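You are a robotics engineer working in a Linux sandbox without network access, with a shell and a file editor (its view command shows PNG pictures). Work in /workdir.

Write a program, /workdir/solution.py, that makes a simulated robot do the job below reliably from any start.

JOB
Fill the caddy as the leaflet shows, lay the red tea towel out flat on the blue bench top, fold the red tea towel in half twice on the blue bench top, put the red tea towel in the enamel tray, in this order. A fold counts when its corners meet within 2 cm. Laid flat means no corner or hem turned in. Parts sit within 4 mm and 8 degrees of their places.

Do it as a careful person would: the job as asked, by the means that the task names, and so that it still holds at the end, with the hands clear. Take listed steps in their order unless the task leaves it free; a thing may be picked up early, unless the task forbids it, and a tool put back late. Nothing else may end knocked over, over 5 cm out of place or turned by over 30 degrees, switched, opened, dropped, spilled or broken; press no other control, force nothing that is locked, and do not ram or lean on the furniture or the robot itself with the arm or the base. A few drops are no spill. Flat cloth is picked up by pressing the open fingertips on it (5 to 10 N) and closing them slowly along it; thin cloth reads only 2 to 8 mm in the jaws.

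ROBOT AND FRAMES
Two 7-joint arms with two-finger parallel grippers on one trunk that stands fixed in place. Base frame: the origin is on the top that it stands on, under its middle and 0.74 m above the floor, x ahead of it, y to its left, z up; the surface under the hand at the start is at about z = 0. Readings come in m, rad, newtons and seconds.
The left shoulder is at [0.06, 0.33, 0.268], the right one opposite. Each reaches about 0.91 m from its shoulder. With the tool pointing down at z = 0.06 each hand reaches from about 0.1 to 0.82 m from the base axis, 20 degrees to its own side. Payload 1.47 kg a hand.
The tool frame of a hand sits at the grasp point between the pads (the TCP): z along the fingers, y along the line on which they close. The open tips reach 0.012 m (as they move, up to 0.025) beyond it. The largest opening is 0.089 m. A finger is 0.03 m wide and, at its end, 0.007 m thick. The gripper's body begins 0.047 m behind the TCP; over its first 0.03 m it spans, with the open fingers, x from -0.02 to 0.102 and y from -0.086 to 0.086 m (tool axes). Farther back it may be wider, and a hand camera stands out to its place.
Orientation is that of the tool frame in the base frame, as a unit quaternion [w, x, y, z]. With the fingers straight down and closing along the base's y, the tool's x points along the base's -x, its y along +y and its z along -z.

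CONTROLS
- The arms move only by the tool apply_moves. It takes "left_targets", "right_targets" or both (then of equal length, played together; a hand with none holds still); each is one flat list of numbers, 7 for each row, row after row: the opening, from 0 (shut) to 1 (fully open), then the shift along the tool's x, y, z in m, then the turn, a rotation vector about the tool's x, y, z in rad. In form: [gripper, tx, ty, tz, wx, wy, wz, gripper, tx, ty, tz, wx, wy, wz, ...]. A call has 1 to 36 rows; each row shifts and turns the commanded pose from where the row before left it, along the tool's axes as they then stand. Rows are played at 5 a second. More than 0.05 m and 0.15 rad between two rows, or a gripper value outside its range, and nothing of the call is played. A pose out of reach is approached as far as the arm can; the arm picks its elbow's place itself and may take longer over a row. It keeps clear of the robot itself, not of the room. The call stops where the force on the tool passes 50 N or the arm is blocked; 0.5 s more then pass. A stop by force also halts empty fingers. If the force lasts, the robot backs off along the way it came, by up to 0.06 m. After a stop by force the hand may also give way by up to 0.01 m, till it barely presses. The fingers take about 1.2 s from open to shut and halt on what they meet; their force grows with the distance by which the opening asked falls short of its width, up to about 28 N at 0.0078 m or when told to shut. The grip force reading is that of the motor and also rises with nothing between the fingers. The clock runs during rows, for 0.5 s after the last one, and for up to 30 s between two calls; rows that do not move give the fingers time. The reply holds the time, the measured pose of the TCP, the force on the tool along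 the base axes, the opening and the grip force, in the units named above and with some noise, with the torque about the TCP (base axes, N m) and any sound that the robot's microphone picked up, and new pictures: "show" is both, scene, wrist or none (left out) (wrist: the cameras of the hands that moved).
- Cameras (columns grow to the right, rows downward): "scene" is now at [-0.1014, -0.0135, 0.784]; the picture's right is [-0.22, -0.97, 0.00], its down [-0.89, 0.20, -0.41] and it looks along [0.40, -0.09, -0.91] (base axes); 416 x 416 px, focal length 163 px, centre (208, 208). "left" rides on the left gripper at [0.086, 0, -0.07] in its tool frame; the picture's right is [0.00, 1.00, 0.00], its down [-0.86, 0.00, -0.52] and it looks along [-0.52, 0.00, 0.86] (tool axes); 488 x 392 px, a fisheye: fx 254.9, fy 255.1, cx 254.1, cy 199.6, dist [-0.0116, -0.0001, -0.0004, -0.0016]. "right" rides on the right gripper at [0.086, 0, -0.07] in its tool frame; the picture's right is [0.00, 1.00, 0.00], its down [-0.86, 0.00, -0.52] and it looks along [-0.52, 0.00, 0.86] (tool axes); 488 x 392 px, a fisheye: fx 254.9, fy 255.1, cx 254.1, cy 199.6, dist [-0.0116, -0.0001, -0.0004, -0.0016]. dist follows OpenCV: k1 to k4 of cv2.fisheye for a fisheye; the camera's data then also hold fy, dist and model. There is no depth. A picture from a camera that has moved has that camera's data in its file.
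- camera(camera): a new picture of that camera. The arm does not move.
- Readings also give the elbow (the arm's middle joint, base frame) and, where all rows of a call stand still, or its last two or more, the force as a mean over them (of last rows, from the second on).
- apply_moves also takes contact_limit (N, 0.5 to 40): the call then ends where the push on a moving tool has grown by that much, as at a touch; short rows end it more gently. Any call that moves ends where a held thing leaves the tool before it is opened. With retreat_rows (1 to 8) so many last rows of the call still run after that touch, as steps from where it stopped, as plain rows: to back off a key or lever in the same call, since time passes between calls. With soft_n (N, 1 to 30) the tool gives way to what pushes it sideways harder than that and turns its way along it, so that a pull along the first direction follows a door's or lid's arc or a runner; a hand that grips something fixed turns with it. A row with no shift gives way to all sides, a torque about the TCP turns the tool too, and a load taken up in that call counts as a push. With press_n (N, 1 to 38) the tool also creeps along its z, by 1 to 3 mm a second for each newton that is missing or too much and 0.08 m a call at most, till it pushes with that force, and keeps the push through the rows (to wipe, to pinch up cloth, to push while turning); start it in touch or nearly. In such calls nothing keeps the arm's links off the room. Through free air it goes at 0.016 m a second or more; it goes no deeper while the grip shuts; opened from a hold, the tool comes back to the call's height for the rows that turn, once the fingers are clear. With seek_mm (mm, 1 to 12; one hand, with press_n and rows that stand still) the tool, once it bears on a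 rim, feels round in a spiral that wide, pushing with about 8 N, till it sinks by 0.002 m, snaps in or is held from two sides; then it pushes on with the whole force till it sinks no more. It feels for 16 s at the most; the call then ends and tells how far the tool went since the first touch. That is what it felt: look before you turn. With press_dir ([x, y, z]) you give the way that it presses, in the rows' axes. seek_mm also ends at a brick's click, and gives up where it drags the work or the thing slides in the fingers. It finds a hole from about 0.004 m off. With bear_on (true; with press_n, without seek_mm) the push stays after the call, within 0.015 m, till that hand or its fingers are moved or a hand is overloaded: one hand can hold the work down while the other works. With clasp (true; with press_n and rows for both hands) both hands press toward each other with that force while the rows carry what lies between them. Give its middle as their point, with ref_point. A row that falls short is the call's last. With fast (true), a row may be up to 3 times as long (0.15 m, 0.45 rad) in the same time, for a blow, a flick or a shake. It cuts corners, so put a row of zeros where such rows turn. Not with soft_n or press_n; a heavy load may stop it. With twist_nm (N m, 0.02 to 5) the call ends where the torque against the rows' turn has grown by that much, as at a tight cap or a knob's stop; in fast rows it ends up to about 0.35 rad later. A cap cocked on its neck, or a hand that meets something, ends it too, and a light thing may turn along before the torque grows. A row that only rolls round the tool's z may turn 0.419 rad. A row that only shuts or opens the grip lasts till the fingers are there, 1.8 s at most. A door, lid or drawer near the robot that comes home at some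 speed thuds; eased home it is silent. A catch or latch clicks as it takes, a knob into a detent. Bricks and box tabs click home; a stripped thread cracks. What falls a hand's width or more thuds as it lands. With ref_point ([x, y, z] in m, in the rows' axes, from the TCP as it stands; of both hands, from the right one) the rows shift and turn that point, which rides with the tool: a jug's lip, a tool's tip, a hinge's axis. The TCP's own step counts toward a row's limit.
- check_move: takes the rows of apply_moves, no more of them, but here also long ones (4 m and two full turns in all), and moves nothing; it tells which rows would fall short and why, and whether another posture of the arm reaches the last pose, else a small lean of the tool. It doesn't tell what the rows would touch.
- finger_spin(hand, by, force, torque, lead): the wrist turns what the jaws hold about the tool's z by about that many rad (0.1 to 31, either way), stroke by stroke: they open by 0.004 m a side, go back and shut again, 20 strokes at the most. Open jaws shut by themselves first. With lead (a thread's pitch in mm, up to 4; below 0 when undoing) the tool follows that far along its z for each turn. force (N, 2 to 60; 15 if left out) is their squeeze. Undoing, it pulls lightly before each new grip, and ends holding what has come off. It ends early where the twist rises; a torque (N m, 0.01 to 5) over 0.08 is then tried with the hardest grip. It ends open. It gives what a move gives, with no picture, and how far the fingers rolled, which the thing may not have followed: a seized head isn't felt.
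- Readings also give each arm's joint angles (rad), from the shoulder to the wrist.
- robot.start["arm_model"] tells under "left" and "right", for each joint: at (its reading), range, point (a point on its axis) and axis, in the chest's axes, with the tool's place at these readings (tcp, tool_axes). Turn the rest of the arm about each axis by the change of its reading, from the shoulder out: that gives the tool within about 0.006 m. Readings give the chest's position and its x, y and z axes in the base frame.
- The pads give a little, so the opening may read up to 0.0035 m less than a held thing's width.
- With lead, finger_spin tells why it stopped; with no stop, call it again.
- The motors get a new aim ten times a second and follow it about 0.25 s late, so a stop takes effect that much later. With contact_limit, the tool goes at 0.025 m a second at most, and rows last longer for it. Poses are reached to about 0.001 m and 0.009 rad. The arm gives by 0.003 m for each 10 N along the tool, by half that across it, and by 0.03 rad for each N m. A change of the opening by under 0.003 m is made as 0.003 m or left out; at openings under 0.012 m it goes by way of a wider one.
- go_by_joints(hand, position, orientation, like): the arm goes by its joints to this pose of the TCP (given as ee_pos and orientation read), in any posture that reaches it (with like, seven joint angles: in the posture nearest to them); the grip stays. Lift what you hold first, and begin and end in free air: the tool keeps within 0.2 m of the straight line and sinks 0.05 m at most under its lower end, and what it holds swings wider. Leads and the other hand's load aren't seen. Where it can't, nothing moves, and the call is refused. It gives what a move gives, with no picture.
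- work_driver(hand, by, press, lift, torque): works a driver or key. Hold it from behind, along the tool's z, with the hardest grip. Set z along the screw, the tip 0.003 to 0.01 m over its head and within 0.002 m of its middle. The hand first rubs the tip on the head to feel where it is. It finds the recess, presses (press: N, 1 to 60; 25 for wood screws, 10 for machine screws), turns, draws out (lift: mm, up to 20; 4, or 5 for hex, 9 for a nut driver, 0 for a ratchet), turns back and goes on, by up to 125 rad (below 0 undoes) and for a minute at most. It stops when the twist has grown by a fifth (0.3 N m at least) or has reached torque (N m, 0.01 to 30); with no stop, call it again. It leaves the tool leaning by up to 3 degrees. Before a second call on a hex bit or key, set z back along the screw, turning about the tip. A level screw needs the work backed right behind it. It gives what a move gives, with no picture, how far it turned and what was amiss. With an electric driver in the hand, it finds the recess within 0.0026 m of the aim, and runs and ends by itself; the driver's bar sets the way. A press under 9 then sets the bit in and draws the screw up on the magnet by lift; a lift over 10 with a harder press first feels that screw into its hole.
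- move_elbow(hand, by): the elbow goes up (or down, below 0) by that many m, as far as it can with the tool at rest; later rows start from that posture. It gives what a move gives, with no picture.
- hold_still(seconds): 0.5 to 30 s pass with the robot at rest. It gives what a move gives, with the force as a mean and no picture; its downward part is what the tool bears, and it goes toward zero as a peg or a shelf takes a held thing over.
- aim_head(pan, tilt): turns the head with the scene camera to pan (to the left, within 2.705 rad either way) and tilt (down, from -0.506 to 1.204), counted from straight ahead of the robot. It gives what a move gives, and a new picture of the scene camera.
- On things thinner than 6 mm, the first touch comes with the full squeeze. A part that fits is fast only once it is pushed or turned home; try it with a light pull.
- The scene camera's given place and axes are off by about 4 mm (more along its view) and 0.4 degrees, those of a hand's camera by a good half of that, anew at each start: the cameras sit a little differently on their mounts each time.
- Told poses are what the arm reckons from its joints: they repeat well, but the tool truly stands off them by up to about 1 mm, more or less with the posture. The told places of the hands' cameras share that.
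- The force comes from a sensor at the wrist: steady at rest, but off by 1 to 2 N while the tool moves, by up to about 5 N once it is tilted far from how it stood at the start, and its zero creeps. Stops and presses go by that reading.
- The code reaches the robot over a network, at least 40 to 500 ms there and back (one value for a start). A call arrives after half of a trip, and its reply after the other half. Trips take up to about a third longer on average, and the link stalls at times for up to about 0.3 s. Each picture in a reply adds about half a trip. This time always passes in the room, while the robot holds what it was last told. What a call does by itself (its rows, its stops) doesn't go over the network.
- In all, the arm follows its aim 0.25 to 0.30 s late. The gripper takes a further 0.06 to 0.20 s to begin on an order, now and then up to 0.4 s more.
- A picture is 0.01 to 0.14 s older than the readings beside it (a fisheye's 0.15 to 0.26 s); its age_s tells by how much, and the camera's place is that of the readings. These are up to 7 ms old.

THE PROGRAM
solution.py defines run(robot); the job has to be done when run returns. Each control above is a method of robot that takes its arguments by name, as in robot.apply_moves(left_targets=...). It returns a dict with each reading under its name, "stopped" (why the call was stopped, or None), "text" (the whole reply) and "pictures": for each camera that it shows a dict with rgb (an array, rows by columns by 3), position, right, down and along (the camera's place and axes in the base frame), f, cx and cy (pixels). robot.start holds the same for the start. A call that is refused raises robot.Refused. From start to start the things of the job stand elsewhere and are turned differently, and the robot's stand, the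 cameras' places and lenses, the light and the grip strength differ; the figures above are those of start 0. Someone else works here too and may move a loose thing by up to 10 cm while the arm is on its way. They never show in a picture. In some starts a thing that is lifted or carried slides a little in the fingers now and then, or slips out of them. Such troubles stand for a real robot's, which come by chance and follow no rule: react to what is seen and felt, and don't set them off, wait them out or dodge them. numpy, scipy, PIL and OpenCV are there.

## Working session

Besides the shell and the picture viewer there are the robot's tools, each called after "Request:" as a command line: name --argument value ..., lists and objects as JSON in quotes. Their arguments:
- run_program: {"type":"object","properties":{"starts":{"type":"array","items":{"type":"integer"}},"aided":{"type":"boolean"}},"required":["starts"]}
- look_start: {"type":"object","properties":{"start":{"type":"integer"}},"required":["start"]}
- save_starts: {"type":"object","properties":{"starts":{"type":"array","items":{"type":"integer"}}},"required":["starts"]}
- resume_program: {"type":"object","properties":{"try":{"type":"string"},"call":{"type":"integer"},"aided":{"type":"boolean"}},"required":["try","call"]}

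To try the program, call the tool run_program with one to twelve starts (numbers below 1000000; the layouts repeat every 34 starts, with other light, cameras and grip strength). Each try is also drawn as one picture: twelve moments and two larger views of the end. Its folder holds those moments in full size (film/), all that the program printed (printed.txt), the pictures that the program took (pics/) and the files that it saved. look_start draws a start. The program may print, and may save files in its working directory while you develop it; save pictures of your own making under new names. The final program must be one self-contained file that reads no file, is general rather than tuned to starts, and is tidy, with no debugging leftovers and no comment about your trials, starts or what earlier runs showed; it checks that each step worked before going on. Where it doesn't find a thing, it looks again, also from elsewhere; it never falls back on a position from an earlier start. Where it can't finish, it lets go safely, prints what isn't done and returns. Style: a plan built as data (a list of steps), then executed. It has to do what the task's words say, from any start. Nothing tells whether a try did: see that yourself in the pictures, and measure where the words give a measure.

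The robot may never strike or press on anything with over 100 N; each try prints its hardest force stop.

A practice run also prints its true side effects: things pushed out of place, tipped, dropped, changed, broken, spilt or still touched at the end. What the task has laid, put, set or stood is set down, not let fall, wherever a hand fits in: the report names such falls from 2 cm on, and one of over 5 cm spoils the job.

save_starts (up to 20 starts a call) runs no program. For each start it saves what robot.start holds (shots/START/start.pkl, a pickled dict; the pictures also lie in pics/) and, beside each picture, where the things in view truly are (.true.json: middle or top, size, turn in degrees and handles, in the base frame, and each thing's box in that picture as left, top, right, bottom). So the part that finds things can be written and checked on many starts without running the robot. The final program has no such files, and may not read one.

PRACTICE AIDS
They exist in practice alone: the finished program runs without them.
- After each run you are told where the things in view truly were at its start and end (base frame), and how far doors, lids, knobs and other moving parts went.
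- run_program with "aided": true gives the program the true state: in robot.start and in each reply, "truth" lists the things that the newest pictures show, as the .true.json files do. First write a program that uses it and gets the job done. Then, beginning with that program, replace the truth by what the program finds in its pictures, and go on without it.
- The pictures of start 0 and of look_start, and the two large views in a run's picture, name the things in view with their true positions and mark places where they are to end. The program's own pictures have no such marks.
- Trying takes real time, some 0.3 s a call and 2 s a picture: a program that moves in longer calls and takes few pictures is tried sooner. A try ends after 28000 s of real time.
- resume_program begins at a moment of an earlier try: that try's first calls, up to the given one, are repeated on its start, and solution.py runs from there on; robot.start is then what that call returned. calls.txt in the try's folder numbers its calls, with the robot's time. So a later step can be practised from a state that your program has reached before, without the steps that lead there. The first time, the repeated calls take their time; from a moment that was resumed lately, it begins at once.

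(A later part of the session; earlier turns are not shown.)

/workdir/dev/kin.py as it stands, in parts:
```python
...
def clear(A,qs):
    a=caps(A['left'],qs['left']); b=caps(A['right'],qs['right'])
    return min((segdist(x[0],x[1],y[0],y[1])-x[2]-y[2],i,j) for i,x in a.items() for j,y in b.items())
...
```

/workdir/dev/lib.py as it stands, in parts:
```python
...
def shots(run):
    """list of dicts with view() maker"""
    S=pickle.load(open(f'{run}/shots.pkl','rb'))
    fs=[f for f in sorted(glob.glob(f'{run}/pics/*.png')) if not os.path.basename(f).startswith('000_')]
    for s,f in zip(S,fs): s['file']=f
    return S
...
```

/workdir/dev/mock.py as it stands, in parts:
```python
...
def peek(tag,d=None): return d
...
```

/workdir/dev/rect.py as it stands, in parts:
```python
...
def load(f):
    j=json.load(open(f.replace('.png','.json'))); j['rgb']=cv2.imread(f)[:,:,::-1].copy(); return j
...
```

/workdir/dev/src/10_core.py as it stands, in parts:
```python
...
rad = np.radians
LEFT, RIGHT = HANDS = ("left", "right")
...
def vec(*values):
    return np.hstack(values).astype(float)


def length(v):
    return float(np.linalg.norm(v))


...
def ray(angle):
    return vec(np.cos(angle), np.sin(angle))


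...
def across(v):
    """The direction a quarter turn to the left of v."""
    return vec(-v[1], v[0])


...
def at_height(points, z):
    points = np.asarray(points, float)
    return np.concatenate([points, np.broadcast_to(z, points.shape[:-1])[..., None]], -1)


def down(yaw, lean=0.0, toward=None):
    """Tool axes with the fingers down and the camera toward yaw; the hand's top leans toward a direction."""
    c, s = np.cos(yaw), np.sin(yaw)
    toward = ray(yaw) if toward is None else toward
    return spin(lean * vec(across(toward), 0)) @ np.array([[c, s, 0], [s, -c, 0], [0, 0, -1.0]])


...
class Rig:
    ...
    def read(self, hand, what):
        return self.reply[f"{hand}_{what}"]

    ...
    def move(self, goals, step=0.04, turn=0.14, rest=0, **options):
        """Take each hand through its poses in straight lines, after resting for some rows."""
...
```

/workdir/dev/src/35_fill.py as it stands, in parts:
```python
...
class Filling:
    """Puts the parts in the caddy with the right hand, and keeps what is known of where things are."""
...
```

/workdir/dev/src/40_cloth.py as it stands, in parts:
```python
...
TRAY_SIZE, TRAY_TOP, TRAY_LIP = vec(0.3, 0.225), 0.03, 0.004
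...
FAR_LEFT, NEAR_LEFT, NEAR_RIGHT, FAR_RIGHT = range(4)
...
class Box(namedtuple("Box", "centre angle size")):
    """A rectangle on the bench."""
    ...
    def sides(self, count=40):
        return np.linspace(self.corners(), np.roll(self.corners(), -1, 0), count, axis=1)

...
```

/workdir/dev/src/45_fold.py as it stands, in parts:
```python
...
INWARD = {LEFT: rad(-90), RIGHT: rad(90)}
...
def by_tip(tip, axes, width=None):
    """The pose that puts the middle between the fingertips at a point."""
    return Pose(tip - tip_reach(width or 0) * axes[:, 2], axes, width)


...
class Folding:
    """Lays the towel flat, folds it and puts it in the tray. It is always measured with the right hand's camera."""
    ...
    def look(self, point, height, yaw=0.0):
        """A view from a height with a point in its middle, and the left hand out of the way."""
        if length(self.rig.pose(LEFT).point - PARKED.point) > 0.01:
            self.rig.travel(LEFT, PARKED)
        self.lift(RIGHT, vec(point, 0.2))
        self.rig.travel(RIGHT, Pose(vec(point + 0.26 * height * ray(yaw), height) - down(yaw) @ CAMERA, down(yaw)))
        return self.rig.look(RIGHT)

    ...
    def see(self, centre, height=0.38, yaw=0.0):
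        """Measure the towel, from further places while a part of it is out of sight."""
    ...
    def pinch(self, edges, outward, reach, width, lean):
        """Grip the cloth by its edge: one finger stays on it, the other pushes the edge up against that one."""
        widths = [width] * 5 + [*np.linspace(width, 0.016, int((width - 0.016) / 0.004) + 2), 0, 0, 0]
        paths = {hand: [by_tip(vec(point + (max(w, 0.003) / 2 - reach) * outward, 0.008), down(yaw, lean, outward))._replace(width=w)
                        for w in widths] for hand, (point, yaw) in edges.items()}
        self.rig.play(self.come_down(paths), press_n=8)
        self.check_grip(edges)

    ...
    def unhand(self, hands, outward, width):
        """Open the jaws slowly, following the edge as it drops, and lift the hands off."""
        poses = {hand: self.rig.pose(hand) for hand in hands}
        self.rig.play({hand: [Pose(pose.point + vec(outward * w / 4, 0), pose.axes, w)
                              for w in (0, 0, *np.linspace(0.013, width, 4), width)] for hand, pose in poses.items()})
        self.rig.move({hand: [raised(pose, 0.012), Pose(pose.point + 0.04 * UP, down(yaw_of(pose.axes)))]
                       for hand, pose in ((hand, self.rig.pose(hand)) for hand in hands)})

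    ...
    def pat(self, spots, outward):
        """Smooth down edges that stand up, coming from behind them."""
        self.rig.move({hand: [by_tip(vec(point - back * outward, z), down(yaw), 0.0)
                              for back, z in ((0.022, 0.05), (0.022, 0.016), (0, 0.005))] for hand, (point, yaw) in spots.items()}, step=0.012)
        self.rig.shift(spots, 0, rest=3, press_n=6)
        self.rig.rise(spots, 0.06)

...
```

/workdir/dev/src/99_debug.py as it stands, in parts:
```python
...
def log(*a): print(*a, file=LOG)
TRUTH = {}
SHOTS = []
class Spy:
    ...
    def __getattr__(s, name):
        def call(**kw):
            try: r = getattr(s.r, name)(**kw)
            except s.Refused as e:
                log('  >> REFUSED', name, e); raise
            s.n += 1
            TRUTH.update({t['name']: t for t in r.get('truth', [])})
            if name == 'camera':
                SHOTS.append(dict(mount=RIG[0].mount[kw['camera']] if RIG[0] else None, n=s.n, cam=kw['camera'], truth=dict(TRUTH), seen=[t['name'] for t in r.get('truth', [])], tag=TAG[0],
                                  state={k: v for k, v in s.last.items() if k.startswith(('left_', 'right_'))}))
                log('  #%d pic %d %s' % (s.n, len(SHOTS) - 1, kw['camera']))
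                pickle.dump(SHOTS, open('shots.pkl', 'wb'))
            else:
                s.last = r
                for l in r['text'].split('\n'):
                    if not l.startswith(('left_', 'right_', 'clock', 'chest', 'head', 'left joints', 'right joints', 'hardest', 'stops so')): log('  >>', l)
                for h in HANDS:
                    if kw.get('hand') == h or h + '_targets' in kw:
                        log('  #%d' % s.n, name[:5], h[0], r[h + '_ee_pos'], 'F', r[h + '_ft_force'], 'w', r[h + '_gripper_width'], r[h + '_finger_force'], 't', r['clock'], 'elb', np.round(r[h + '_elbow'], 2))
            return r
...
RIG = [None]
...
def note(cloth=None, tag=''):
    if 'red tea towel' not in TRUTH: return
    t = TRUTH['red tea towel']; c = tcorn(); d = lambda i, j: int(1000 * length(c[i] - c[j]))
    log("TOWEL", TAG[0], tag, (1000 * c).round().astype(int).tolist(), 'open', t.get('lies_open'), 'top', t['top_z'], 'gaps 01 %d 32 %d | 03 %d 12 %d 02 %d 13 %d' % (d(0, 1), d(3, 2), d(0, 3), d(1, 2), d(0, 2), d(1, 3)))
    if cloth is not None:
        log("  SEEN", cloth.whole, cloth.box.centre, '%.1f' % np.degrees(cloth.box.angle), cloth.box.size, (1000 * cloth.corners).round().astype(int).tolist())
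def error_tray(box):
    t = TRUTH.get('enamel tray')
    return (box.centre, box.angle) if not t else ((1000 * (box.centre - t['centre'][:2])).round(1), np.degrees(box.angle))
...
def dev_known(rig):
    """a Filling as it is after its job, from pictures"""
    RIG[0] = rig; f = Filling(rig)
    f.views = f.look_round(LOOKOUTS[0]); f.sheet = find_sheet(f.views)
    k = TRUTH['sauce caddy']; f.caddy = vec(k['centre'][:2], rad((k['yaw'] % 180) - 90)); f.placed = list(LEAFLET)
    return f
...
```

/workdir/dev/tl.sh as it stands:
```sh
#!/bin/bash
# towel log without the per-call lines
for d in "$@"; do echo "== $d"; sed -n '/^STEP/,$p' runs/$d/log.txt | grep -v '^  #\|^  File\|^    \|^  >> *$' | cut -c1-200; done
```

```bash
cd /workdir && dev/tl.sh 065_start29 065_start4 065_start11 | cut -c1-170
```

```text
== 065_start29
STEP lay_flat call 92
TRAY score 0.74
TRAY score 0.71
TRAY (array([-1., -1.]), np.float64(-1.0))
EDGE 0.5980
BERTH [ 0.412 -0.308] room 0.012
TOWEL lay_flat  [[452, -250, 2], [188, -98, 4], [370, -319, 2], [569, -489, 4]] open 0.72 top 0.025 gaps 01 304 32 261 | 03 266 12 286 02 107 13 545
  SEEN True [ 0.3761 -0.2939] 9.0 [0.3138 0.4455] [[487, -155], [187, -100], [242, -394], [564, -487]]
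FLAPS [np.float64(0.111), np.float64(0.013), np.float64(0.13), np.float64(0.008)] [0.1076 0.072  0.1398 0.0461]
TOWEL lay_flat  [[484, -275, 2], [250, -86, 3], [395, -333, 2], [572, -528, 5]] open 0.71 top 0.027 gaps 01 300 32 263 | 03 267 12 286 02 106 13 546
  SEEN True [ 0.4077 -0.307 ] 0.5 [0.3174 0.4485] [[540, -194], [248, -86], [259, -392], [568, -526]]
FLAPS [np.float64(0.117), np.float64(0.011), np.float64(0.128), np.float64(0.009)] [0.1142 0.0095 0.141  0.0071]
FLAP depth 0.128 [ 0.3791 -0.3312] [-0.5373 -0.8434]
FLAP depth 0.117 [ 0.4809 -0.2805] [0.3827 0.9239]
TOWEL lay_flat  [[558, -67, 1], [253, -100, 1], [262, -542, 1], [571, -504, 1]] open 0.93 top 0.01 gaps 01 306 32 311 | 03 437 12 442 02 559 13 514
  SEEN True [ 0.4097 -0.3065] 0.5 [0.3099 0.4728] [[555, -70], [253, -102], [265, -542], [567, -501]]
FLAPS [np.float64(0.012), np.float64(0.011), np.float64(0.017), np.float64(0.025)] [0.0177 0.0194 0.012  0.032 ]
TOWEL lay_flat  [[574, -80, 1], [261, -82, 1], [253, -539, 1], [567, -538, 1]] open 0.99 top 0.004 gaps 01 313 32 314 | 03 458 12 457 02 560 13 549
  SEEN True [ 0.4092 -0.3127] -2.0 [0.3187 0.4692] [[571, -86], [261, -82], [249, -536], [560, -536]]
FLAPS [np.float64(0.011), np.float64(0.011), np.float64(0.015), np.float64(0.011)] [0.005  0.0041 0.0085 0.0076]
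TOWEL lay_flat  [[571, -77, 1], [261, -82, 1], [257, -537, 1], [568, -535, 1]] open 0.99 top 0.005 gaps 01 310 32 311 | 03 458 12 455 02 556 13 547
  SEEN True [ 0.41   -0.3101] -1.5 [0.3188 0.4693] [[568, -81], [261, -82], [257, -537], [562, -533]]
FLAPS [np.float64(0.012), np.float64(0.011), np.float64(0.015), np.float64(0.011)] [0.0022 0.0041 0.004  0.005 ]
STEP fold_lengthwise call 167
GRIP [0.0041, 0.0048]
TOWEL fold_lengthwise landed [[288, -87, 21], [259, -84, 1], [244, -533, 1], [288, -536, 9]] open 0.49 top 0.024 gaps 01 35 32 44 | 03 449 12 449 02 448 13 453
TOWEL fold_lengthwise  [[249, -85, 5], [260, -84, 1], [243, -533, 1], [253, -535, 14]] open 0.51 top 0.018 gaps 01 11 32 16 | 03 450 12 449 02 448 13 451
  SEEN True [ 0.3199 -0.3203] -1.5 [0.1676 0.4705] [[398, -87], [249, -86], [247, -539], [392, -555]]
STEP turn_strip call 185
BERTH [ 0.3199 -0.3203] room 0.016
BERTH [ 0.3199 -0.3203] room 0.013
BERTH [ 0.3264 -0.3059] room 0.033
BERTH [ 0.359  -0.2409] room 0.047
TOWEL turn_strip  [[148, -255, 4], [147, -244, 1], [600, -248, 1], [602, -238, 14]] open 0.51 top 0.017 gaps 01 11 32 16 | 03 454 12 453 02 452 13 455
  SEEN True [ 0.3828 -0.1748] 1.5 [0.4769 0.1621] [[617, -95], [146, -103], [149, -255], [607, -241]]
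STEP fold_across call 196
GRIP [0.003]
TOWEL fold_across pulled [[300, -266, 4], [299, -255, 1], [722, -242, 88], [710, -233, 93]] open 0.48 top 0.093 gaps 01 11 32 15 | 03 420 12 432 02 430 13 421
  GUESS [ 0.2963 -0.2511]
  >> stopped in row 5 (right hand): the arm was blocked (arm near the robot's body); the commanded pose is now the measured one
CRASH Traceback (most recent call last):
<run_path>.Failed: stopped in row 5 (right hand): the arm was blocked (arm near the robot's body); the commanded pose is now the measured one

== 065_start4
STEP lay_flat call 92
TRAY score 0.78
TRAY score 0.75
TRAY (array([-1., -1.]), np.float64(1.0))
EDGE 0.5970
BERTH [ 0.411 -0.308] room 0.012
TOWEL lay_flat  [[476, -266, 2], [228, -90, 4], [388, -327, 2], [569, -516, 4]] open 0.72 top 0.024 gaps 01 304 32 261 | 03 266 12 285 02 107 13 545
  SEEN True [ 0.3935 -0.3041] 6.0 [0.3055 0.4545] [[528, -185], [226, -92], [254, -387], [566, -512]]
FLAPS [np.float64(0.118), np.float64(0.011), np.float64(0.135), np.float64(0.008)] [0.1088 0.0313 0.146  0.021 ]
TOWEL lay_flat  [[489, -279, 2], [265, -79, 3], [398, -332, 2], [564, -534, 4]] open 0.72 top 0.025 gaps 01 300 32 261 | 03 265 12 285 02 105 13 544
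  SEEN True [ 0.4114 -0.3073] -2.0 [0.3148 0.4431] [[550, -203], [263, -81], [256, -381], [559, -532]]
FLAPS [np.float64(0.115), np.float64(0.01), np.float64(0.126), np.float64(0.009)] [0.1211 0.0073 0.152  0.0071]
FLAP depth 0.126 [ 0.3813 -0.3303] [-0.5736 -0.8192]
FLAP depth 0.115 [ 0.4861 -0.2831] [0.4226 0.9063]
TOWEL lay_flat  [[574, -74, 1], [268, -91, 1], [247, -529, 9], [558, -510, 1]] open 0.92 top 0.009 gaps 01 306 32 311 | 03 436 12 438 02 560 13 509
  SEEN True [ 0.4065 -0.309 ] 3.0 [0.3538 0.4474] [[568, -78], [267, -94], [242, -533], [553, -506]]
FLAPS [np.float64(0.01), np.float64(0.011), np.float64(0.012), np.float64(0.011)] [0.0054 0.0156 0.014  0.03  ]
TOWEL lay_flat  [[574, -79, 1], [260, -81, 1], [254, -538, 7], [567, -538, 1]] open 0.99 top 0.008 gaps 01 314 32 313 | 03 459 12 457 02 559 13 550
  SEEN True [ 0.4105 -0.3121] -1.5 [0.3179 0.4673] [[569, -84], [260, -83], [250, -539], [562, -534]]
FLAPS [np.float64(0.011), np.float64(0.011), np.float64(0.013), np.float64(0.011)] [0.0032 0.004  0.0085 0.0041]
TOWEL lay_flat  [[573, -78, 1], [261, -81, 1], [256, -535, 1], [567, -538, 1]] open 0.99 top 0.004 gaps 01 312 32 311 | 03 460 12 454 02 556 13 549
  SEEN True [ 0.4104 -0.3113] -1.5 [0.318  0.4677] [[568, -83], [261, -83], [257, -534], [563, -534]]
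FLAPS [np.float64(0.012), np.float64(0.011), np.float64(0.019), np.float64(0.011)] [0.002  0.005  0.0014 0.0032]
STEP fold_lengthwise call 167
GRIP [0.0047, 0.0035]
TOWEL fold_lengthwise landed [[291, -78, 12], [258, -82, 1], [237, -528, 1], [287, -534, 9]] open 0.52 top 0.024 gaps 01 35 32 50 | 03 456 12 446 02 453 13 453
TOWEL fold_lengthwise  [[264, -79, 11], [259, -82, 1], [238, -529, 1], [257, -535, 14]] open 0.52 top 0.017 gaps 01 11 32 23 | 03 456 12 447 02 450 13 453
  SEEN True [ 0.3244 -0.3197] -3.5 [0.1624 0.4718] [[411, -92], [261, -80], [239, -529], [385, -561]]
STEP turn_strip call 185
BERTH [ 0.3244 -0.3197] room 0.014
BERTH [ 0.3244 -0.3217] room 0.012
BERTH [ 0.3304 -0.3053] room 0.028
BERTH [ 0.3602 -0.2407] room 0.043
  >> stopped in row 2 (right hand): the held thing left the tool; the commanded pose is now the measured one
CRASH Traceback (most recent call last):
<run_path>.Failed: stopped in row 2 (right hand): the held thing left the tool; the commanded pose is now the measured one

== 065_start11
STEP lay_flat call 92
TRAY score 0.69
TRAY score 0.64
TRAY (array([-1., -1.]), np.float64(-1.0))
EDGE 0.5990
BERTH [ 0.413 -0.258] room 0.012
TOWEL lay_flat  [[436, -199, 2], [180, -36, 4], [352, -265, 2], [543, -443, 4]] open 0.72 top 0.025 gaps 01 303 32 261 | 03 266 12 286 02 106 13 545
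  SEEN True [ 0.3599 -0.2408] 6.5 [0.3142 0.4467] [[491, -120], [179, -37], [222, -336], [540, -442]]
FLAPS [np.float64(0.111), np.float64(0.012), np.float64(0.13), np.float64(0.008)] [0.1162 0.0791 0.1513 0.0496]
TOWEL lay_flat  [[485, -226, 2], [253, -35, 3], [397, -283, 2], [573, -478, 5]] open 0.72 top 0.027 gaps 01 300 32 262 | 03 266 12 286 02 104 13 546
  SEEN True [ 0.4105 -0.258 ] 0.0 [0.319 0.446] [[544, -147], [254, -35], [257, -338], [567, -480]]
FLAPS [np.float64(0.116), np.float64(0.011), np.float64(0.127), np.float64(0.008)] [0.1165 0.0045 0.145  0.0032]
FLAP depth 0.127 [ 0.38   -0.2823] [-0.5446 -0.8387]
FLAP depth 0.116 [ 0.4839 -0.2321] [0.3907 0.9205]
TOWEL lay_flat  [[567, -97, 3], [267, -47, 10], [248, -485, 1], [559, -460, 1]] open 0.86 top 0.018 gaps 01 304 32 312 | 03 363 12 438 02 502 13 505
  SEEN True [ 0.4068 -0.2766] -3.5 [0.3124 0.4426] [[567, -70], [265, -45], [246, -484], [553, -459]]
FLAPS [np.float64(0.01), np.float64(0.01), np.float64(0.018), np.float64(0.034)] [0.037  0.0139 0.012  0.0283]
FLAP depth 0.034 [ 0.5386 -0.4417] [ 0.2672 -0.9636]
TOWEL lay_flat  [[568, -99, 3], [267, -47, 11], [248, -485, 1], [559, -460, 1]] open 0.86 top 0.018 gaps 01 305 32 312 | 03 361 12 438 02 501 13 505
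  SEEN True [ 0.4059 -0.274 ] -3.0 [0.3118 0.4457] [[568, -71], [263, -42], [246, -484], [554, -459]]
FLAPS [np.float64(0.01), np.float64(0.01), np.float64(0.019), np.float64(0.032)] [0.038  0.0103 0.012  0.0278]
FLAP depth 0.032 [ 0.5428 -0.4432] [ 0.2079 -0.9781]
TOWEL lay_flat  [[569, -101, 2], [268, -47, 12], [248, -485, 1], [559, -459, 1]] open 0.86 top 0.018 gaps 01 305 32 312 | 03 358 12 438 02 500 13 504
  SEEN True [ 0.4062 -0.2753] -3.0 [0.3118 0.4429] [[570, -74], [263, -45], [246, -485], [554, -458]]
FLAPS [np.float64(0.01), np.float64(0.01), np.float64(0.017), np.float64(0.032)] [0.041  0.013  0.0122 0.0287]
FLAP depth 0.032 [ 0.541  -0.4418] [ 0.2588 -0.9659]
TOWEL lay_flat  [[569, -101, 2], [268, -47, 12], [248, -485, 1], [560, -459, 1]] open 0.86 top 0.017 gaps 01 305 32 313 | 03 358 12 438 02 500 13 505
  SEEN True [ 0.4069 -0.2754] -3.0 [0.3133 0.443 ] [[570, -74], [265, -44], [246, -484], [554, -459]]
FLAPS [np.float64(0.01), np.float64(0.011), np.float64(0.018), np.float64(0.032)] [0.041  0.013  0.012  0.0278]
FLAP depth 0.032 [ 0.542  -0.4418] [ 0.2588 -0.9659]
TOWEL lay_flat  [[570, -102, 2], [268, -46, 11], [248, -485, 1], [561, -459, 1]] open 0.86 top 0.017 gaps 01 307 32 314 | 03 357 12 439 02 500 13 506
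  SEEN True [ 0.408  -0.2762] -3.5 [0.3139 0.4436] [[569, -73], [265, -44], [246, -484], [554, -459]]
FLAPS [np.float64(0.01), np.float64(0.01), np.float64(0.019), np.float64(0.035)] [0.04   0.013  0.012  0.0278]
FLAP depth 0.035 [ 0.5417 -0.4395] [ 0.2334 -0.9724]
TOWEL lay_flat  [[570, -105, 2], [268, -46, 10], [249, -485, 1], [562, -462, 1]] open 0.87 top 0.017 gaps 01 307 32 313 | 03 357 12 439 02 497 13 509
  SEEN True [ 0.4075 -0.2735] -3.0 [0.3147 0.4458] [[570, -77], [263, -42], [247, -485], [556, -461]]
FLAPS [np.float64(0.01), np.float64(0.011), np.float64(0.018), np.float64(0.028)] [0.044  0.0103 0.0112 0.0251]
TOWEL lay_flat  [[568, -61, 5], [268, -36, 10], [269, -469, 1], [578, -433, 1]] open 0.86 top 0.019 gaps 01 301 32 311 | 03 372 12 433 02 505 13 503
  SEEN True [ 0.417  -0.2493] 0.0 [0.312  0.4434] [[564, -31], [264, -31], [268, -468], [573, -432]]
FLAPS [np.float64(0.01), np.float64(0.011), np.float64(0.016), np.float64(0.019)] [0.0045 0.0063 0.018  0.0512]
TOWEL lay_flat  [[575, -26, 1], [262, -39, 1], [258, -490, 1], [571, -485, 1]] open 0.98 top 0.005 gaps 01 313 32 313 | 03 459 12 451 02 561 13 542
  SEEN True [ 0.4142 -0.2621] -1.5 [0.3169 0.4713] [[572, -32], [263, -40], [256, -488], [564, -484]]
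FLAPS [np.float64(0.011), np.float64(0.011), np.float64(0.018), np.float64(0.011)] [0.0041 0.0086 0.0054 0.0041]
CRASH Traceback (most recent call last):
<run_path>.Failed: the towel does not lie flat
```

```bash
cd /workdir && for s in 2 6 7; do dev/tl.sh 065_start$s | grep -v '^BERTH\|^TRAY\|^EDGE\|^FLAPS' | cut -c1-170; done; grep -B12 -A3 "left the tool" runs/065_start4/log.txt | cut -c1-200 | head -40
```

```text
== 065_start2
STEP lay_flat call 98
TOWEL lay_flat  [[390, -250, 2], [133, -88, 4], [307, -316, 2], [498, -494, 4]] open 0.72 top 0.025 gaps 01 303 32 261 | 03 266 12 286 02 106 13 545
  SEEN True [ 0.3148 -0.293 ] 7.5 [0.3104 0.4472] [[444, -169], [135, -90], [178, -386], [495, -492]]
TOWEL lay_flat  [[479, -269, 2], [252, -77, 2], [391, -326, 2], [568, -520, 5]] open 0.71 top 0.026 gaps 01 297 32 262 | 03 266 12 285 02 104 13 544
  SEEN True [ 0.409 -0.3  ] 0.0 [0.316 0.446] [[539, -190], [254, -77], [256, -381], [566, -519]]
FLAP depth 0.127 [ 0.3795 -0.3245] [-0.5446 -0.8387]
FLAP depth 0.117 [ 0.4774 -0.2751] [0.4067 0.9135]
TOWEL lay_flat  [[563, -65, 1], [260, -86, 1], [256, -531, 1], [564, -499, 1]] open 0.92 top 0.01 gaps 01 303 32 309 | 03 434 12 445 02 558 13 512
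  SEEN True [ 0.4089 -0.3011] -1.5 [0.3097 0.4729] [[561, -71], [262, -88], [258, -530], [558, -498]]
FLAP depth 0.030 [ 0.5479 -0.4822] [ 0.284  -0.9588]
TOWEL lay_flat  [[563, -65, 1], [260, -86, 1], [256, -531, 1], [563, -499, 1]] open 0.92 top 0.01 gaps 01 303 32 308 | 03 434 12 445 02 558 13 512
  SEEN True [ 0.4086 -0.3018] -1.5 [0.3092 0.4713] [[560, -71], [262, -88], [258, -529], [558, -497]]
TOWEL lay_flat  [[571, -71, 1], [259, -76, 1], [257, -533, 1], [570, -528, 1]] open 1.0 top 0.005 gaps 01 312 32 313 | 03 457 12 457 02 558 13 548
  SEEN True [ 0.4105 -0.3078] -1.0 [0.3203 0.4705] [[569, -77], [261, -78], [259, -533], [567, -526]]
STEP fold_lengthwise call 172
GRIP [0.0028, 0.0036]
TOWEL fold_lengthwise landed [[290, -73, 10], [255, -78, 1], [236, -533, 1], [289, -531, 10]] open 0.53 top 0.025 gaps 01 36 32 53 | 03 458 12 455 02 463 13 454
TOWEL fold_lengthwise  [[263, -73, 11], [256, -78, 1], [237, -532, 1], [256, -528, 14]] open 0.53 top 0.017 gaps 01 13 32 23 | 03 455 12 454 02 459 13 450
  SEEN True [ 0.3217 -0.3128] -3.0 [0.1661 0.4764] [[412, -88], [263, -70], [238, -530], [387, -554]]
STEP turn_strip call 190
TOWEL turn_strip  [[147, -247, 11], [152, -254, 1], [609, -250, 1], [605, -232, 13]] open 0.53 top 0.017 gaps 01 13 32 21 | 03 458 12 457 02 462 13 453
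  SEEN True [ 0.3861 -0.1778] 0.5 [0.4791 0.1667] [[626, -99], [157, -100], [148, -250], [609, -249]]
STEP fold_across call 201
GRIP [0.0028]
TOWEL fold_across pulled [[310, -265, 11], [314, -271, 1], [719, -247, 97], [707, -228, 96]] open 0.48 top 0.098 gaps 01 12 32 22 | 03 407 12 416 02 418 13 406
  GUESS [ 0.2924 -0.2487]
TOWEL fold_across  [[305, -268, 5], [308, -272, 1], [308, -269, 6], [305, -253, 4]] open 0.27 top 0.022 gaps 01 6 32 16 | 03 15 12 5 02 3 13 19
  SEEN True [ 0.415  -0.1967] 2.5 [0.235  0.1778] [[525, -107], [295, -117], [308, -272], [535, -277]]
STEP put_in_tray call 213
GRIP [0.0092]
TOWEL put_in_tray  [[293, -223, 4], [309, -243, 8], [278, -29, 5], [285, -19, 5]] open 0.29 top 0.053 gaps 01 25 32 12 | 03 204 12 216 02 194 13 225
  SEEN True [ 0.367  -0.0081] -2.5 [0.1807 0.236 ] [[428, 59], [284, 113], [355, -122], [434, -115]]
== 065_start6
STEP lay_flat call 98
TOWEL lay_flat  [[471, -161, 2], [216, 4, 4], [387, -227, 2], [575, -407, 3]] open 0.72 top 0.025 gaps 01 303 32 260 | 03 267 12 287 02 106 13 545
  SEEN True [ 0.3951 -0.2029] 6.0 [0.3115 0.4458] [[523, -79], [218, 3], [255, -294], [570, -407]]
TOWEL lay_flat  [[481, -169, 2], [249, 18, 2], [395, -230, 2], [572, -420, 3]] open 0.71 top 0.026 gaps 01 297 32 259 | 03 266 12 287 02 105 13 544
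  SEEN True [ 0.4078 -0.2018] 0.5 [0.3154 0.4441] [[537, -88], [249, 17], [260, -287], [567, -419]]
FLAP depth 0.125 [ 0.3808 -0.2306] [-0.5519 -0.8339]
FLAP depth 0.115 [ 0.4814 -0.1739] [0.3827 0.9239]
TOWEL lay_flat  [[557, 34, 16], [255, 9, 1], [256, -435, 5], [565, -400, 1]] open 0.93 top 0.016 gaps 01 303 32 311 | 03 434 12 444 02 557 13 513
  SEEN True [ 0.408  -0.2031] -1.0 [0.3104 0.4789] [[557, 34], [260, 9], [252, -437], [559, -402]]
FLAP depth 0.031 [ 0.5498 -0.3852] [ 0.2588 -0.9659]
TOWEL lay_flat  [[558, 35, 13], [255, 9, 1], [256, -435, 5], [565, -400, 1]] open 0.93 top 0.013 gaps 01 304 32 311 | 03 435 12 444 02 558 13 513
  SEEN True [ 0.4071 -0.2001] -1.0 [0.3091 0.4749] [[560, 33], [259, 10], [252, -433], [558, -399]]
TOWEL lay_flat  [[569, 27, 1], [257, 18, 1], [257, -438, 5], [569, -431, 1]] open 1.0 top 0.006 gaps 01 312 32 312 | 03 458 12 456 02 559 13 546
  SEEN True [ 0.41   -0.2097] -1.0 [0.3175 0.4682] [[567, 20], [262, 19], [253, -439], [564, -429]]
TOWEL lay_flat  [[570, 26, 1], [257, 18, 1], [258, -436, 7], [569, -431, 1]] open 1.0 top 0.008 gaps 01 313 32 311 | 03 457 12 454 02 557 13 546
  SEEN True [ 0.4103 -0.2102] -1.0 [0.319  0.4672] [[568, 20], [261, 18], [253, -438], [565, -430]]
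TOWEL lay_flat  [[571, 25, 1], [257, 18, 1], [259, -434, 8], [569, -431, 1]] open 1.0 top 0.008 gaps 01 314 32 310 | 03 456 12 452 02 555 13 546
  SEEN True [ 0.41   -0.2085] -1.5 [0.3169 0.4662] [[569, 18], [261, 19], [253, -435], [561, -429]]
STEP fold_lengthwise call 198
GRIP [0.0028, 0.008]
TOWEL fold_lengthwise landed [[292, 26, 12], [258, 19, 1], [246, -431, 7], [286, -430, 22]] open 0.52 top 0.023 gaps 01 36 32 42 | 03 456 12 450 02 459 13 450
TOWEL fold_lengthwise  [[263, 25, 10], [258, 19, 1], [245, -432, 4], [253, -428, 11]] open 0.52 top 0.016 gaps 01 11 32 11 | 03 453 12 451 02 457 13 447
  SEEN True [ 0.327  -0.2148] -3.5 [0.1609 0.4741] [[415, 12], [263, 25], [248, -433], [389, -454]]
STEP turn_strip call 216
TOWEL turn_strip  [[150, -156, 11], [156, -160, 1], [609, -146, 3], [605, -137, 9]] open 0.53 top 0.016 gaps 01 12 32 11 | 03 455 12 453 02 459 13 449
  SEEN True [ 0.3863 -0.0768] 1.0 [0.4727 0.1635] [[619, 4], [154, -4], [153, -151], [605, -148]]
STEP fold_across call 227
GRIP [0.0028]
TOWEL fold_across pulled [[311, -170, 10], [317, -175, 1], [723, -138, 98], [715, -129, 102]] open 0.47 top 0.102 gaps 01 11 32 12 | 03 416 12 419 02 422 13 413
  GUESS [ 0.3019 -0.1484]
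TOWEL fold_across  [[310, -173, 2], [315, -175, 1], [307, -170, 5], [303, -160, 5]] open 0.26 top 0.031 gaps 01 5 32 10 | 03 15 12 10 02 5 13 19
  SEEN True [ 0.4148 -0.0965] 4.0 [0.2349 0.1756] [[525, -12], [308, -19], [307, -169], [537, -173]]
STEP put_in_tray call 239
GRIP [0.0099]
TOWEL put_in_tray  [[277, 75, 8], [290, 37, 5], [277, 81, 9], [273, 90, 9]] open 0.27 top 0.041 gaps 01 40 32 9 | 03 15 12 46 02 6 13 55
  SEEN True [0.3955 0.1199] -4.5 [0.2466 0.1836] [[503, 196], [301, 210], [288, 40], [511, 20]]
== 065_start7
STEP lay_flat call 98
TOWEL lay_flat  [[404, -261, 2], [143, -106, 4], [321, -329, 2], [518, -502, 4]] open 0.72 top 0.024 gaps 01 303 32 262 | 03 266 12 285 02 107 13 545
  SEEN True [ 0.3256 -0.3047] 10.5 [0.3069 0.4571] [[450, -175], [142, -105], [192, -406], [513, -500]]
TOWEL lay_flat  [[437, -273, 2], [214, -73, 2], [346, -327, 2], [517, -528, 5]] open 0.71 top 0.026 gaps 01 299 32 263 | 03 267 12 286 02 105 13 546
  SEEN True [ 0.3543 -0.2997] 3.0 [0.3059 0.47  ] [[497, -194], [213, -74], [209, -379], [514, -524]]
FLAP depth 0.137 [ 0.3608 -0.3324] [-0.5736 -0.8192]
FLAP depth 0.127 [ 0.3956 -0.2708] [0.4226 0.9063]
TOWEL lay_flat  [[518, -67, 5], [212, -91, 1], [209, -534, 15], [517, -503, 1]] open 0.92 top 0.015 gaps 01 306 32 309 | 03 436 12 443 02 560 13 512
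  SEEN True [ 0.3583 -0.3027] -1.0 [0.3102 0.4834] [[514, -69], [213, -90], [199, -541], [510, -499]]
TOWEL lay_flat  [[525, -72, 1], [211, -76, 1], [207, -536, 2], [522, -530, 1]] open 1.0 top 0.007 gaps 01 314 32 315 | 03 458 12 460 02 562 13 550
  SEEN True [ 0.3614 -0.3047] -1.0 [0.3206 0.4701] [[522, -75], [213, -76], [205, -533], [517, -526]]
STEP fold_lengthwise call 157
GRIP [0.0048, 0.0044]
TOWEL fold_lengthwise landed [[242, -75, 10], [213, -78, 1], [185, -532, 1], [236, -534, 10]] open 0.52 top 0.025 gaps 01 30 32 51 | 03 459 12 454 02 460 13 456
TOWEL fold_lengthwise  [[214, -74, 12], [213, -78, 1], [186, -531, 1], [203, -532, 12]] open 0.52 top 0.017 gaps 01 11 32 20 | 03 458 12 453 02 457 13 454
  SEEN True [ 0.2742 -0.3134] -4.0 [0.164  0.4755] [[359, -90], [212, -71], [199, -534], [332, -557]]
STEP turn_strip call 175
TOWEL turn_strip  [[101, -253, 11], [104, -253, 1], [560, -249, 1], [560, -232, 12]] open 0.52 top 0.017 gaps 01 10 32 20 | 03 459 12 456 02 459 13 456
  SEEN True [ 0.3368 -0.1756] 0.5 [0.4787 0.1645] [[574, -93], [98, -106], [99, -255], [559, -247]]
STEP fold_across call 186
GRIP [0.0028]
TOWEL fold_across pulled [[311, -267, 11], [313, -267, 1], [726, -244, 97], [710, -230, 98]] open 0.48 top 0.098 gaps 01 10 32 21 | 03 410 12 424 02 424 13 410
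  GUESS [ 0.2934 -0.2533]
TOWEL fold_across  [[310, -270, 4], [312, -267, 1], [308, -268, 4], [304, -253, 3]] open 0.27 top 0.033 gaps 01 4 32 15 | 03 18 12 5 02 2 13 16
  SEEN True [ 0.4132 -0.1932] 4.5 [0.238  0.1748] [[524, -107], [306, -121], [307, -269], [537, -270]]
STEP put_in_tray call 198
GRIP [0.0108]
TOWEL put_in_tray  [[223, -40, 8], [227, -42, 5], [220, -34, 8], [218, -17, 7]] open 0.25 top 0.038 gaps 01 5 32 17 | 03 23 12 11 02 6 13 26
  SEEN True [0.3387 0.0116] -4.5 [0.2431 0.1855] [[458, 84], [248, 110], [216, -38], [451, -88]]
BERTH [ 0.3244 -0.3197] room 0.014
BERTH [ 0.3244 -0.3217] room 0.012
BERTH [ 0.3304 -0.3053] room 0.028
BERTH [ 0.3602 -0.2407] room 0.043
  #186 go_by r [0.3153, -0.4696, 0.1201] F [-0.1, 0.7, -0.2] w 0.0 22.6 t 339.3 elb [-0.01 -0.3   0.55]
  #187 go_by l [0.3337, -0.1688, 0.1199] F [-0.1, -0.2, 0.0] w 0.0 20.4 t 342.3 elb [0.14 0.18 0.51]
  #188 apply l [0.3334, -0.1706, 0.0227] F [-0.2, -0.3, 0.1] w 0.085 0.1 t 344.6 elb [0.16 0.14 0.48]
  #188 apply r [0.3149, -0.4693, 0.0226] F [0.0, 0.7, -0.4] w 0.085 0.2 t 344.6 elb [ 0.08 -0.34  0.56]
  #189 apply l [0.2227, -0.1876, 0.0155] F [-1.0, -1.0, 4.0] w 0.0854 1.3 t 352.5 elb [0.09 0.13 0.49]
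  #189 apply r [0.5118, -0.2616, 0.0171] F [-0.6, -1.4, 6.0] w 0.0823 2.5 t 352.5 elb [ 0.21 -0.33  0.53]
  #190 apply l [0.2337, -0.1788, 0.0153] F [-0.8, -1.2, 5.5] w 0.0854 2.4 t 354.8 elb [0.09 0.13 0.49]
  #190 apply r [0.5354, -0.177, 0.0169] F [-1.6, -1.5, 6.1] w 0.0827 2.9 t 354.8 elb [ 0.24 -0.32  0.51]
  >> stopped in row 2 (right hand): the held thing left the tool; the commanded pose is now the measured one
  #191 apply l [0.2343, -0.1762, 0.0557] F [-0.1, -0.2, 0.0] w 0.0846 0.0 t 356.0 elb [0.09 0.15 0.51]
  #191 apply r [0.5355, -0.177, 0.0577] F [0.1, 0.2, 0.0] w 0.0846 0.1 t 356.0 elb [ 0.22 -0.32  0.52]
CRASH Traceback (most recent call last):
--
    ~~~~~~~~~^^^^^^^^^^^^^^^^^^^^^^^^^^^^^^^^^^^^^^^^^^^^^^^^^^^^^^^^^^
  File "solution.py", line 1021, in draw
    self.rig.rise(paths, 0.06)
    ~~~~~~~~~~~~~^^^^^^^^^^^^^
  File "solution.py", line 245, in rise
    return self.move({hand: [Pose(vec(p.point[:2], z), p.axes)] for hand, p in poses.items()}, **options)
           ~~~~~~~~~^^^^^^^^^^^^^^^^^^^^^^^^^^^^^^^^^^^^^^^^^^^^^^^^^^^^^^^^^^^^^^^^^^^^^^^^^^^^^^^^^^^^^
  File "solution.py", line 236, in move
    return self.play(paths, **options)
           ~~~~~~~~~^^^^^^^^^^^^^^^^^^
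  File "solution.py", line 217, in play
    raise Failed(stop)
<run_path>.Failed: stopped in row 2 (right hand): the held thing left the tool; the commanded pose is now the measured one
```

```bash
cd /workdir && cat dev/pv.py; sed -n '/^STEP put_in_tray/,$p' runs/065_start2/log.txt | cut -c1-170; sed -n '/^STEP fold_across/,/CRASH/p' runs/065_start29/log.txt | cut -c1-170; ls runs/065_start2 runs/065_start2/film
```

```text
# pv.py run tag i,j,k [cols] [scale] [x0,x1,y0,y1]: rectified views with the true corners
exec(open('/workdir/dev/lib.py').read())
def plan_im(s,area=(.16,.64,-.6,.06),step=.001,z=.003):
    v=view_of(s,s.get('mount') if s.get('mount') is not None else np.zeros(6))
    G=at_height(grid(np.arange(area[1],area[0],-step),np.arange(area[3],area[2],-step)),z)
    im=np.clip(pick(v.rgb,v.project(G)),0,255).astype(np.uint8).copy()
    t=s['truth'].get('red tea towel')
    if t:
        for k,c in enumerate(t['own_corners']):
            c=np.array(c); c=v.eye+(c-v.eye)*(v.eye[2]-z)/(v.eye[2]-c[2]); p=(int((area[3]-c[1])/step),int((area[1]-c[0])/step))
            cv2.circle(im,p,3,[(0,255,0),(255,255,0),(0,255,255),(0,0,0)][k],1)
    return im
if __name__=='__main__':
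    ims=[]; a=sys.argv
    for spec in a[1].split('+'):
        run,tag,idx=spec.split(':'); S=[s for s in shots('runs/'+run) if s['tag']==tag]
        for i in eval(idx+','): ims.append(plan_im(S[i],eval(a[4]) if len(a)>4 else (.16,.64,-.6,.06),float(a[3]) if len(a)>3 else .001))
    sheet(ims,int(a[2]))
STEP put_in_tray call 213
  #214 go_by r [0.3611, -0.4495, 0.2506] F [-0.1, -0.2, 0.2] w 0.0504 0.0 t 425.9 elb [-0.03 -0.29  0.55]
  #215 go_by l [0.3745, -0.1162, 0.1205] F [0.1, 0.0, -0.4] w 0.0844 0.1 t 428.8 elb [0.15 0.21 0.53]
  #216 apply l [0.3734, -0.1183, 0.0338] F [-0.1, 0.2, -0.5] w 0.0616 0.0 t 431.1 elb [0.17 0.18 0.5 ]
  #217 apply l [0.3765, -0.1494, 0.0283] F [-0.3, 2.3, 8.6] w 0.0092 27.6 t 435.8 elb [0.18 0.16 0.48]
GRIP [0.0092]
  #218 apply l [0.3613, 0.0924, 0.0358] F [0.2, -0.1, -0.4] w 0.0088 26.7 t 441.1 elb [0.13 0.3  0.56]
  #219 apply l [0.3608, 0.1031, 0.0358] F [0.3, 0.0, -0.4] w 0.0448 0.0 t 443.0 elb [0.12 0.3  0.56]
  #220 apply l [0.3614, 0.1035, 0.0765] F [0.3, 0.1, -0.4] w 0.0448 0.0 t 444.5 elb [0.09 0.3  0.56]
  #221 apply l [0.3612, 0.1033, 0.1994] F [0.3, 0.2, -0.6] w 0.0448 0.1 t 445.9 elb [0.   0.3  0.56]
  #222 go_by l [0.3602, 0.36, 0.2001] F [0.3, -0.6, -0.2] w 0.0448 0.1 t 448.3 elb [-0.05  0.32  0.54]
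  #223 go_by r [0.3958, 0.0362, 0.2299] F [0.0, -0.2, 0.6] w 0.0504 0.1 t 451.2 elb [ 0.12 -0.27  0.56]
  #224 pic 39 right
  #225 go_by r [0.3999, 0.157, 0.3101] F [-0.2, -0.3, 0.3] w 0.0504 0.2 t 453.4 elb [ 0.16 -0.19  0.51]
  #226 pic 40 right
TOWEL put_in_tray  [[293, -223, 4], [309, -243, 8], [278, -29, 5], [285, -19, 5]] open 0.29 top 0.053 gaps 01 25 32 12 | 03 204 12 216 02 194 13 225
  SEEN True [ 0.367  -0.0081] -2.5 [0.1807 0.236 ] [[428, 59], [284, 113], [355, -122], [434, -115]]
STEP fold_across call 196
  #197 go_by r [0.6081, -0.189, 0.1499] F [0.0, 0.5, -0.2] w 0.0847 0.1 t 342.9 elb [ 0.22 -0.29  0.52]
  #198 apply r [0.5745, -0.1902, 0.0032] F [7.0, 1.2, -4.5] w 0.0759 3.9 t 345.5 elb [ 0.32 -0.28  0.4 ]
  #199 apply r [0.5605, -0.1902, 0.0435] F [0.5, 0.3, 1.2] w 0.0747 0.1 t 348.3 elb [ 0.31 -0.28  0.43]
  #200 apply r [0.5957, -0.1889, 0.0324] F [0.2, 0.2, 0.9] w 0.003 27.9 t 350.6 elb [ 0.33 -0.28  0.38]
GRIP [0.003]
  #201 apply r [0.7175, -0.1857, 0.1011] F [-0.1, 0.0, -0.5] w 0.003 27.9 t 353.9 elb [ 0.31 -0.28  0.42]
  #202 pic 39 right
TOWEL fold_across pulled [[300, -266, 4], [299, -255, 1], [722, -242, 88], [710, -233, 93]] open 0.48 top 0.093 gaps 01 11 32 15 | 03 420 12 432 02 430 13 421
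  GUESS [ 0.2963 -0.2511]
  #203 apply r [0.3093, -0.2076, 0.041] F [0.3, 0.6, -0.5] w 0.003 28.3 t 360.3 elb [ 0.01 -0.3   0.56]
  >> stopped in row 5 (right hand): the arm was blocked (arm near the robot's body); the commanded pose is now the measured one
  #204 apply r [0.3015, -0.2076, 0.0408] F [0.0, 0.6, -0.5] w 0.0496 0.1 t 361.8 elb [ 0.   -0.31  0.56]
CRASH Traceback (most recent call last):
runs/065_start2:
calls.txt
film
film.png
log.txt
pics
printed.txt
shots.pkl
solution.py

runs/065_start2/film:
00_0s.png
01_28s.png
02_62s.png
03_87s.png
04_116s.png
05_138s.png
06_171s.png
07_203s.png
08_258s.png
09_322s.png
10_383s.png
11_454s.png
```

```bash
cd /workdir && cat dev/build.sh && cat dev/lib.py | head -40 && cat > dev/known.py <<'E'
# known.py RUN_startN ... : writes dev/src/98_known.py with what those runs had measured before the towel steps
import sys,pickle,re,numpy as np
out=[]
for r in sys.argv[1:]:
    S=pickle.load(open(f'/workdir/runs/{r}/shots.pkl','rb')); s=[s for s in S if s['cam']=='right' and s['mount'] is not None][-1]
    L=open(f'/workdir/runs/{r}/log.txt').read()
    edge=float(re.search(r'EDGE ([\d.]+)',L).group(1))
    out.append((list(s['truth']['enamel tray']['centre'][:2])+list(s['truth']['sauce caddy']['centre'][:2]), np.round(s['mount'],5).tolist(), edge, s['truth']['enamel tray']['yaw']))
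open('/workdir/dev/src/98_known.py','w').write('\nKNOWN = '+repr(out)+'\n')
print(out)
E
python3 dev/known.py 065_start2 065_start6 065_start7 065_start29 065_start4 065_start11 | cut -c1-300
cat >> dev/src/99_debug.py <<'E'
def dev_resume(rig, see=None):
    """a Folding as it was in the resumed run"""
    RIG[0] = rig; f = Filling.__new__(Filling); f.rig = rig; w = Folding(rig, f)
    if 'enamel tray' not in TRUTH or 'sauce caddy' not in TRUTH: rig.robot.camera(camera='scene'); SHOTS.clear()
    here = vec(TRUTH['enamel tray']['centre'][:2], TRUTH['sauce caddy']['centre'][:2])
    key, mount, w.edge, yaw = min(KNOWN, key=lambda k: length(here - k[0]))
    rig.mount[RIGHT] = np.array(mount); w.tray = Box(here[:2], rad((yaw + 45) % 90 - 45), TRAY_SIZE)
    k = TRUTH['sauce caddy']; ring = Box(here[2:], rad(k['yaw']), np.array(k['size'][:2])).sides().reshape(-1, 2)
    f.obstacles = lambda *a, **k: at_height(at_height(ring, 0), 0.004)
    log("RESUME", here, w.edge, w.tray.angle); note()
    return w
E
sed -i "s/RIG\[0\].mount\[kw\['camera'\]\] if RIG\[0\] else None/RIG[0].mount.get(kw['camera']) if RIG[0] else None/" dev/src/99_debug.py
python3 - <<'E'
import pickle
S=pickle.load(open('/workdir/runs/065_start2/shots.pkl','rb'))
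print(S[-1]['truth']['sauce caddy']); print(S[-1]['truth']['red tea towel']); print(S[-1]['truth']['enamel tray'])
E
```

```text
#!/bin/bash
# build.sh 'line'...  : dev build with a custom run(); no arguments: the final program
cd /workdir
if [ $# -eq 0 ]; then cat dev/src/[1-8]*.py dev/src/90*.py > solution.py; else
cat dev/src/[1-9]*.py > solution.py
{ echo; echo 'def run(robot):'; echo '    robot=Spy(robot)'; echo '    try:'; for l in "$@"; do echo "        $l"; done; echo '    except Exception: log("CRASH",traceback.format_exc())'; } >> solution.py
fi; python3 -m py_compile solution.py
import glob,pickle,os,sys
_src=''.join(open(f).read() for f in sorted(glob.glob('/workdir/dev/src/[1-8]*.py')))
exec(compile(_src,'solution_src','exec'))
np.set_printoptions(precision=4, suppress=True, linewidth=200)
def start_of(l): return pickle.load(open(f'/workdir/shots/{l}/start.pkl','rb'))
TR=pickle.load(open('/workdir/dev/truth.pkl','rb'))
import json
def shots(run):
    """list of dicts with view() maker"""
    S=pickle.load(open(f'{run}/shots.pkl','rb'))
    fs=[f for f in sorted(glob.glob(f'{run}/pics/*.png')) if not os.path.basename(f).startswith('000_')]
    for s,f in zip(S,fs): s['file']=f
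    return S
def view_of(s,mount=np.zeros(6)):
    j=json.load(open(s['file'].replace('.png','.json'))); j['rgb']=cv2.imread(s['file'])[:,:,::-1].copy()
    h=s['cam']; st=s['state']; w,x,y,z=st[h+'_orientation']
    return View(j,mount,Pose(np.array(st[h+'_ee_pos']),Rotation.from_quat([x,y,z,w]).as_matrix(),st[h+'_gripper_width']))
def sheet(ims,cols,out='/tmp/o.png'):
    ims=[np.clip(i if i.ndim==3 else np.dstack([i]*3),0,255).astype(np.uint8) for i in ims]
    H=max(i.shape[0] for i in ims);W=max(i.shape[1] for i in ims)
    ims=[cv2.copyMakeBorder(i,0,H-i.shape[0],0,W-i.shape[1],0) for i in ims]
    while len(ims)%cols: ims.append(ims[0]*0)
    cv2.imwrite(out,np.vstack([np.hstack(ims[i:i+cols]) for i in range(0,len(ims),cols)])[:,:,::-1])
def log(*a): pass
def error(*a): pass
TAG=['']
def note(*a): pass
[([0.395, 0.045, 0.48, -0.636], [0.00016, -0.00109, 0.00253, -0.00479, 0.00687, 0.00282], 0.599, 90.0), ([0.395, 0.145, 0.488, -0.563], [-0.00306, 0.0, -0.00059, -0.00696, 0.00458, 0.00549], 0.598, 90.0), ([0.345, 0.045, 0.445, -0.637], [0.00054, -0.00141, -0.00059, -0.00221, -0.00069, -0.00178], 0.
{'name': 'sauce caddy', 'centre': [0.48, -0.636, 0.017], 'size': [0.188, 0.12, 0.034], 'yaw': 100.0, 'tilt': 0, 'foot_top_z': [0.0, 0.034]}
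{'name': 'red tea towel', 'centre': [0.362, -0.045, 0.019], 'corners': [[0.32, -0.236, 0.017], [0.4, 0.096, 0.016], [0.288, 0.123, 0.005], [0.309, -0.243, 0.008]], 'top_z': 0.053, 'own_corners': [[0.293, -0.223, 0.004], [0.309, -0.243, 0.008], [0.278, -0.029, 0.005], [0.285, -0.019, 0.005]], 'lies_open': 0.29}
{'name': 'enamel tray', 'centre': [0.395, 0.045, 0.015], 'size': [0.225, 0.3, 0.03], 'yaw': 90.0, 'tilt': 0, 'foot_top_z': [0.0, 0.03]}
```

```bash
cd /workdir && cat > dev/src/97_exp.py <<'E'

def exp_fold1(self):
    rig, box, corners = self.rig, self.cloth.box, self.cloth.corners
    back, left = -ray(box.angle), across(ray(box.angle))
    yaws = {hand: box.angle + INWARD[hand] for hand in HANDS}
    starts = {LEFT: corners[FAR_LEFT] - 0.015 * left, RIGHT: corners[FAR_RIGHT] + 0.015 * left}
    ends = {LEFT: corners[NEAR_LEFT] - 0.015 * left, RIGHT: corners[NEAR_RIGHT] + 0.015 * left}
    self.pinch({hand: (starts[hand], yaws[hand]) for hand in HANDS}, -back, 0.033, 0.045, rad(1.5))
    peek("pinched")
    leans = {hand: np.clip((length(ends[hand] - rig.arms[hand].base) - 0.205) / 0.27, 0, rad(10)) for hand in HANDS}
    arc = [(0.04, 0.012), (0.24, 0.055), (0.43, 0.1), (0.52, 0.1), (0.73, 0.056), (0.85, 0.032), (0.95, 0.012), (1, 0.012)]
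    for share, z in arc:
        rig.move({hand: [by_tip(vec(starts[hand] + 0.033 * back + (ends[hand] - starts[hand] - 0.066 * back) * share, z),
                                down(yaws[hand], leans[hand] * share, back))] for hand in HANDS}, step=0.02, turn=0.1)
        peek("s%.2f" % share)
        if share in (0.73, 0.85): rig.look(LEFT)
    self.unhand(HANDS, back, 0.06)
    peek("released"); rig.look(LEFT)
    self.pat({hand: (ends[hand] - 0.01 * back, yaws[hand]) for hand in HANDS}, back)
    self.see(box.centre)
E
dev/build.sh 'rig=Rig(robot)' 'w=dev_resume(rig); TAG[0]="f1"; log("STEP")' 'w.see(vec(w.edge-0.186,w.tray.centre[1]-0.35))' 'exp_fold1(w)'
```

```text
(no output)
```

Request:
resume_program --try "065_start2" --call 172 --aided true

```text
start 2: the program ran to its end; ended at 383 s after 41 calls; force stops 0; side effects: none; picture: runs/066_start2/film.png
truly, at the start (base frame, m): sauce caddy middle [0.481, -0.634, 0.017], turned 99.0 degrees; tomato sauce bottle middle [0.223, -0.537, 0.065], turned 164.0 degrees; mustard bottle middle [0.32, -0.835, 0.065], turned 127.0 degrees; relish bottle middle [0.25, -0.711, 0.065], turned 68.0 degrees; salt pot middle [0.521, -0.788, 0.035], turned -81.0 degrees; pepper pot middle [0.414, -0.846, 0.035], turned 29.0 degrees; herb pot middle [0.307, -0.634, 0.035], turned -90.0 degrees; red tea towel middle [0.318, -0.291, 0.003], its own corners [[0.39, -0.25, 0.002], [0.133, -0.088, 0.004], [0.307, -0.316, 0.002], [0.498, -0.494, 0.004]], 72% lying open; blue bench top top [0.24, -0.3, 0.0], turned 90.0 degrees; towel tray top [0.395, 0.045, 0.004], turned 90.0 degrees; leaflet middle [0.069, -0.622, 0.133], turned 87.0 degrees; enamel tray middle [0.395, 0.045, 0.015], turned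 90.0 degrees
truly, at the end (base frame, m): sauce caddy middle [0.48, -0.636, 0.017], turned 100.0 degrees; tomato sauce bottle middle [0.462, -0.703, 0.073], turned 159.0 degrees; mustard bottle middle [0.45, -0.639, 0.073], turned 121.0 degrees; relish bottle middle [0.439, -0.577, 0.073], turned 62.0 degrees; salt pot middle [0.524, -0.693, 0.043], turned -87.0 degrees; pepper pot middle [0.513, -0.63, 0.043], turned 23.0 degrees; herb pot middle [0.503, -0.569, 0.043], turned -95.0 degrees; red tea towel middle [0.327, -0.311, 0.003], its own corners [[0.264, -0.073, 0.011], [0.245, -0.082, 0.001], [0.248, -0.537, 0.001], [0.259, -0.53, 0.013]], 53% lying open; blue bench top top [0.24, -0.3, 0.0], turned 90.0 degrees; towel tray top [0.395, 0.045, 0.004], turned 90.0 degrees; enamel tray middle [0.395, 0.045, 0.015], turned 90.0 degrees
```

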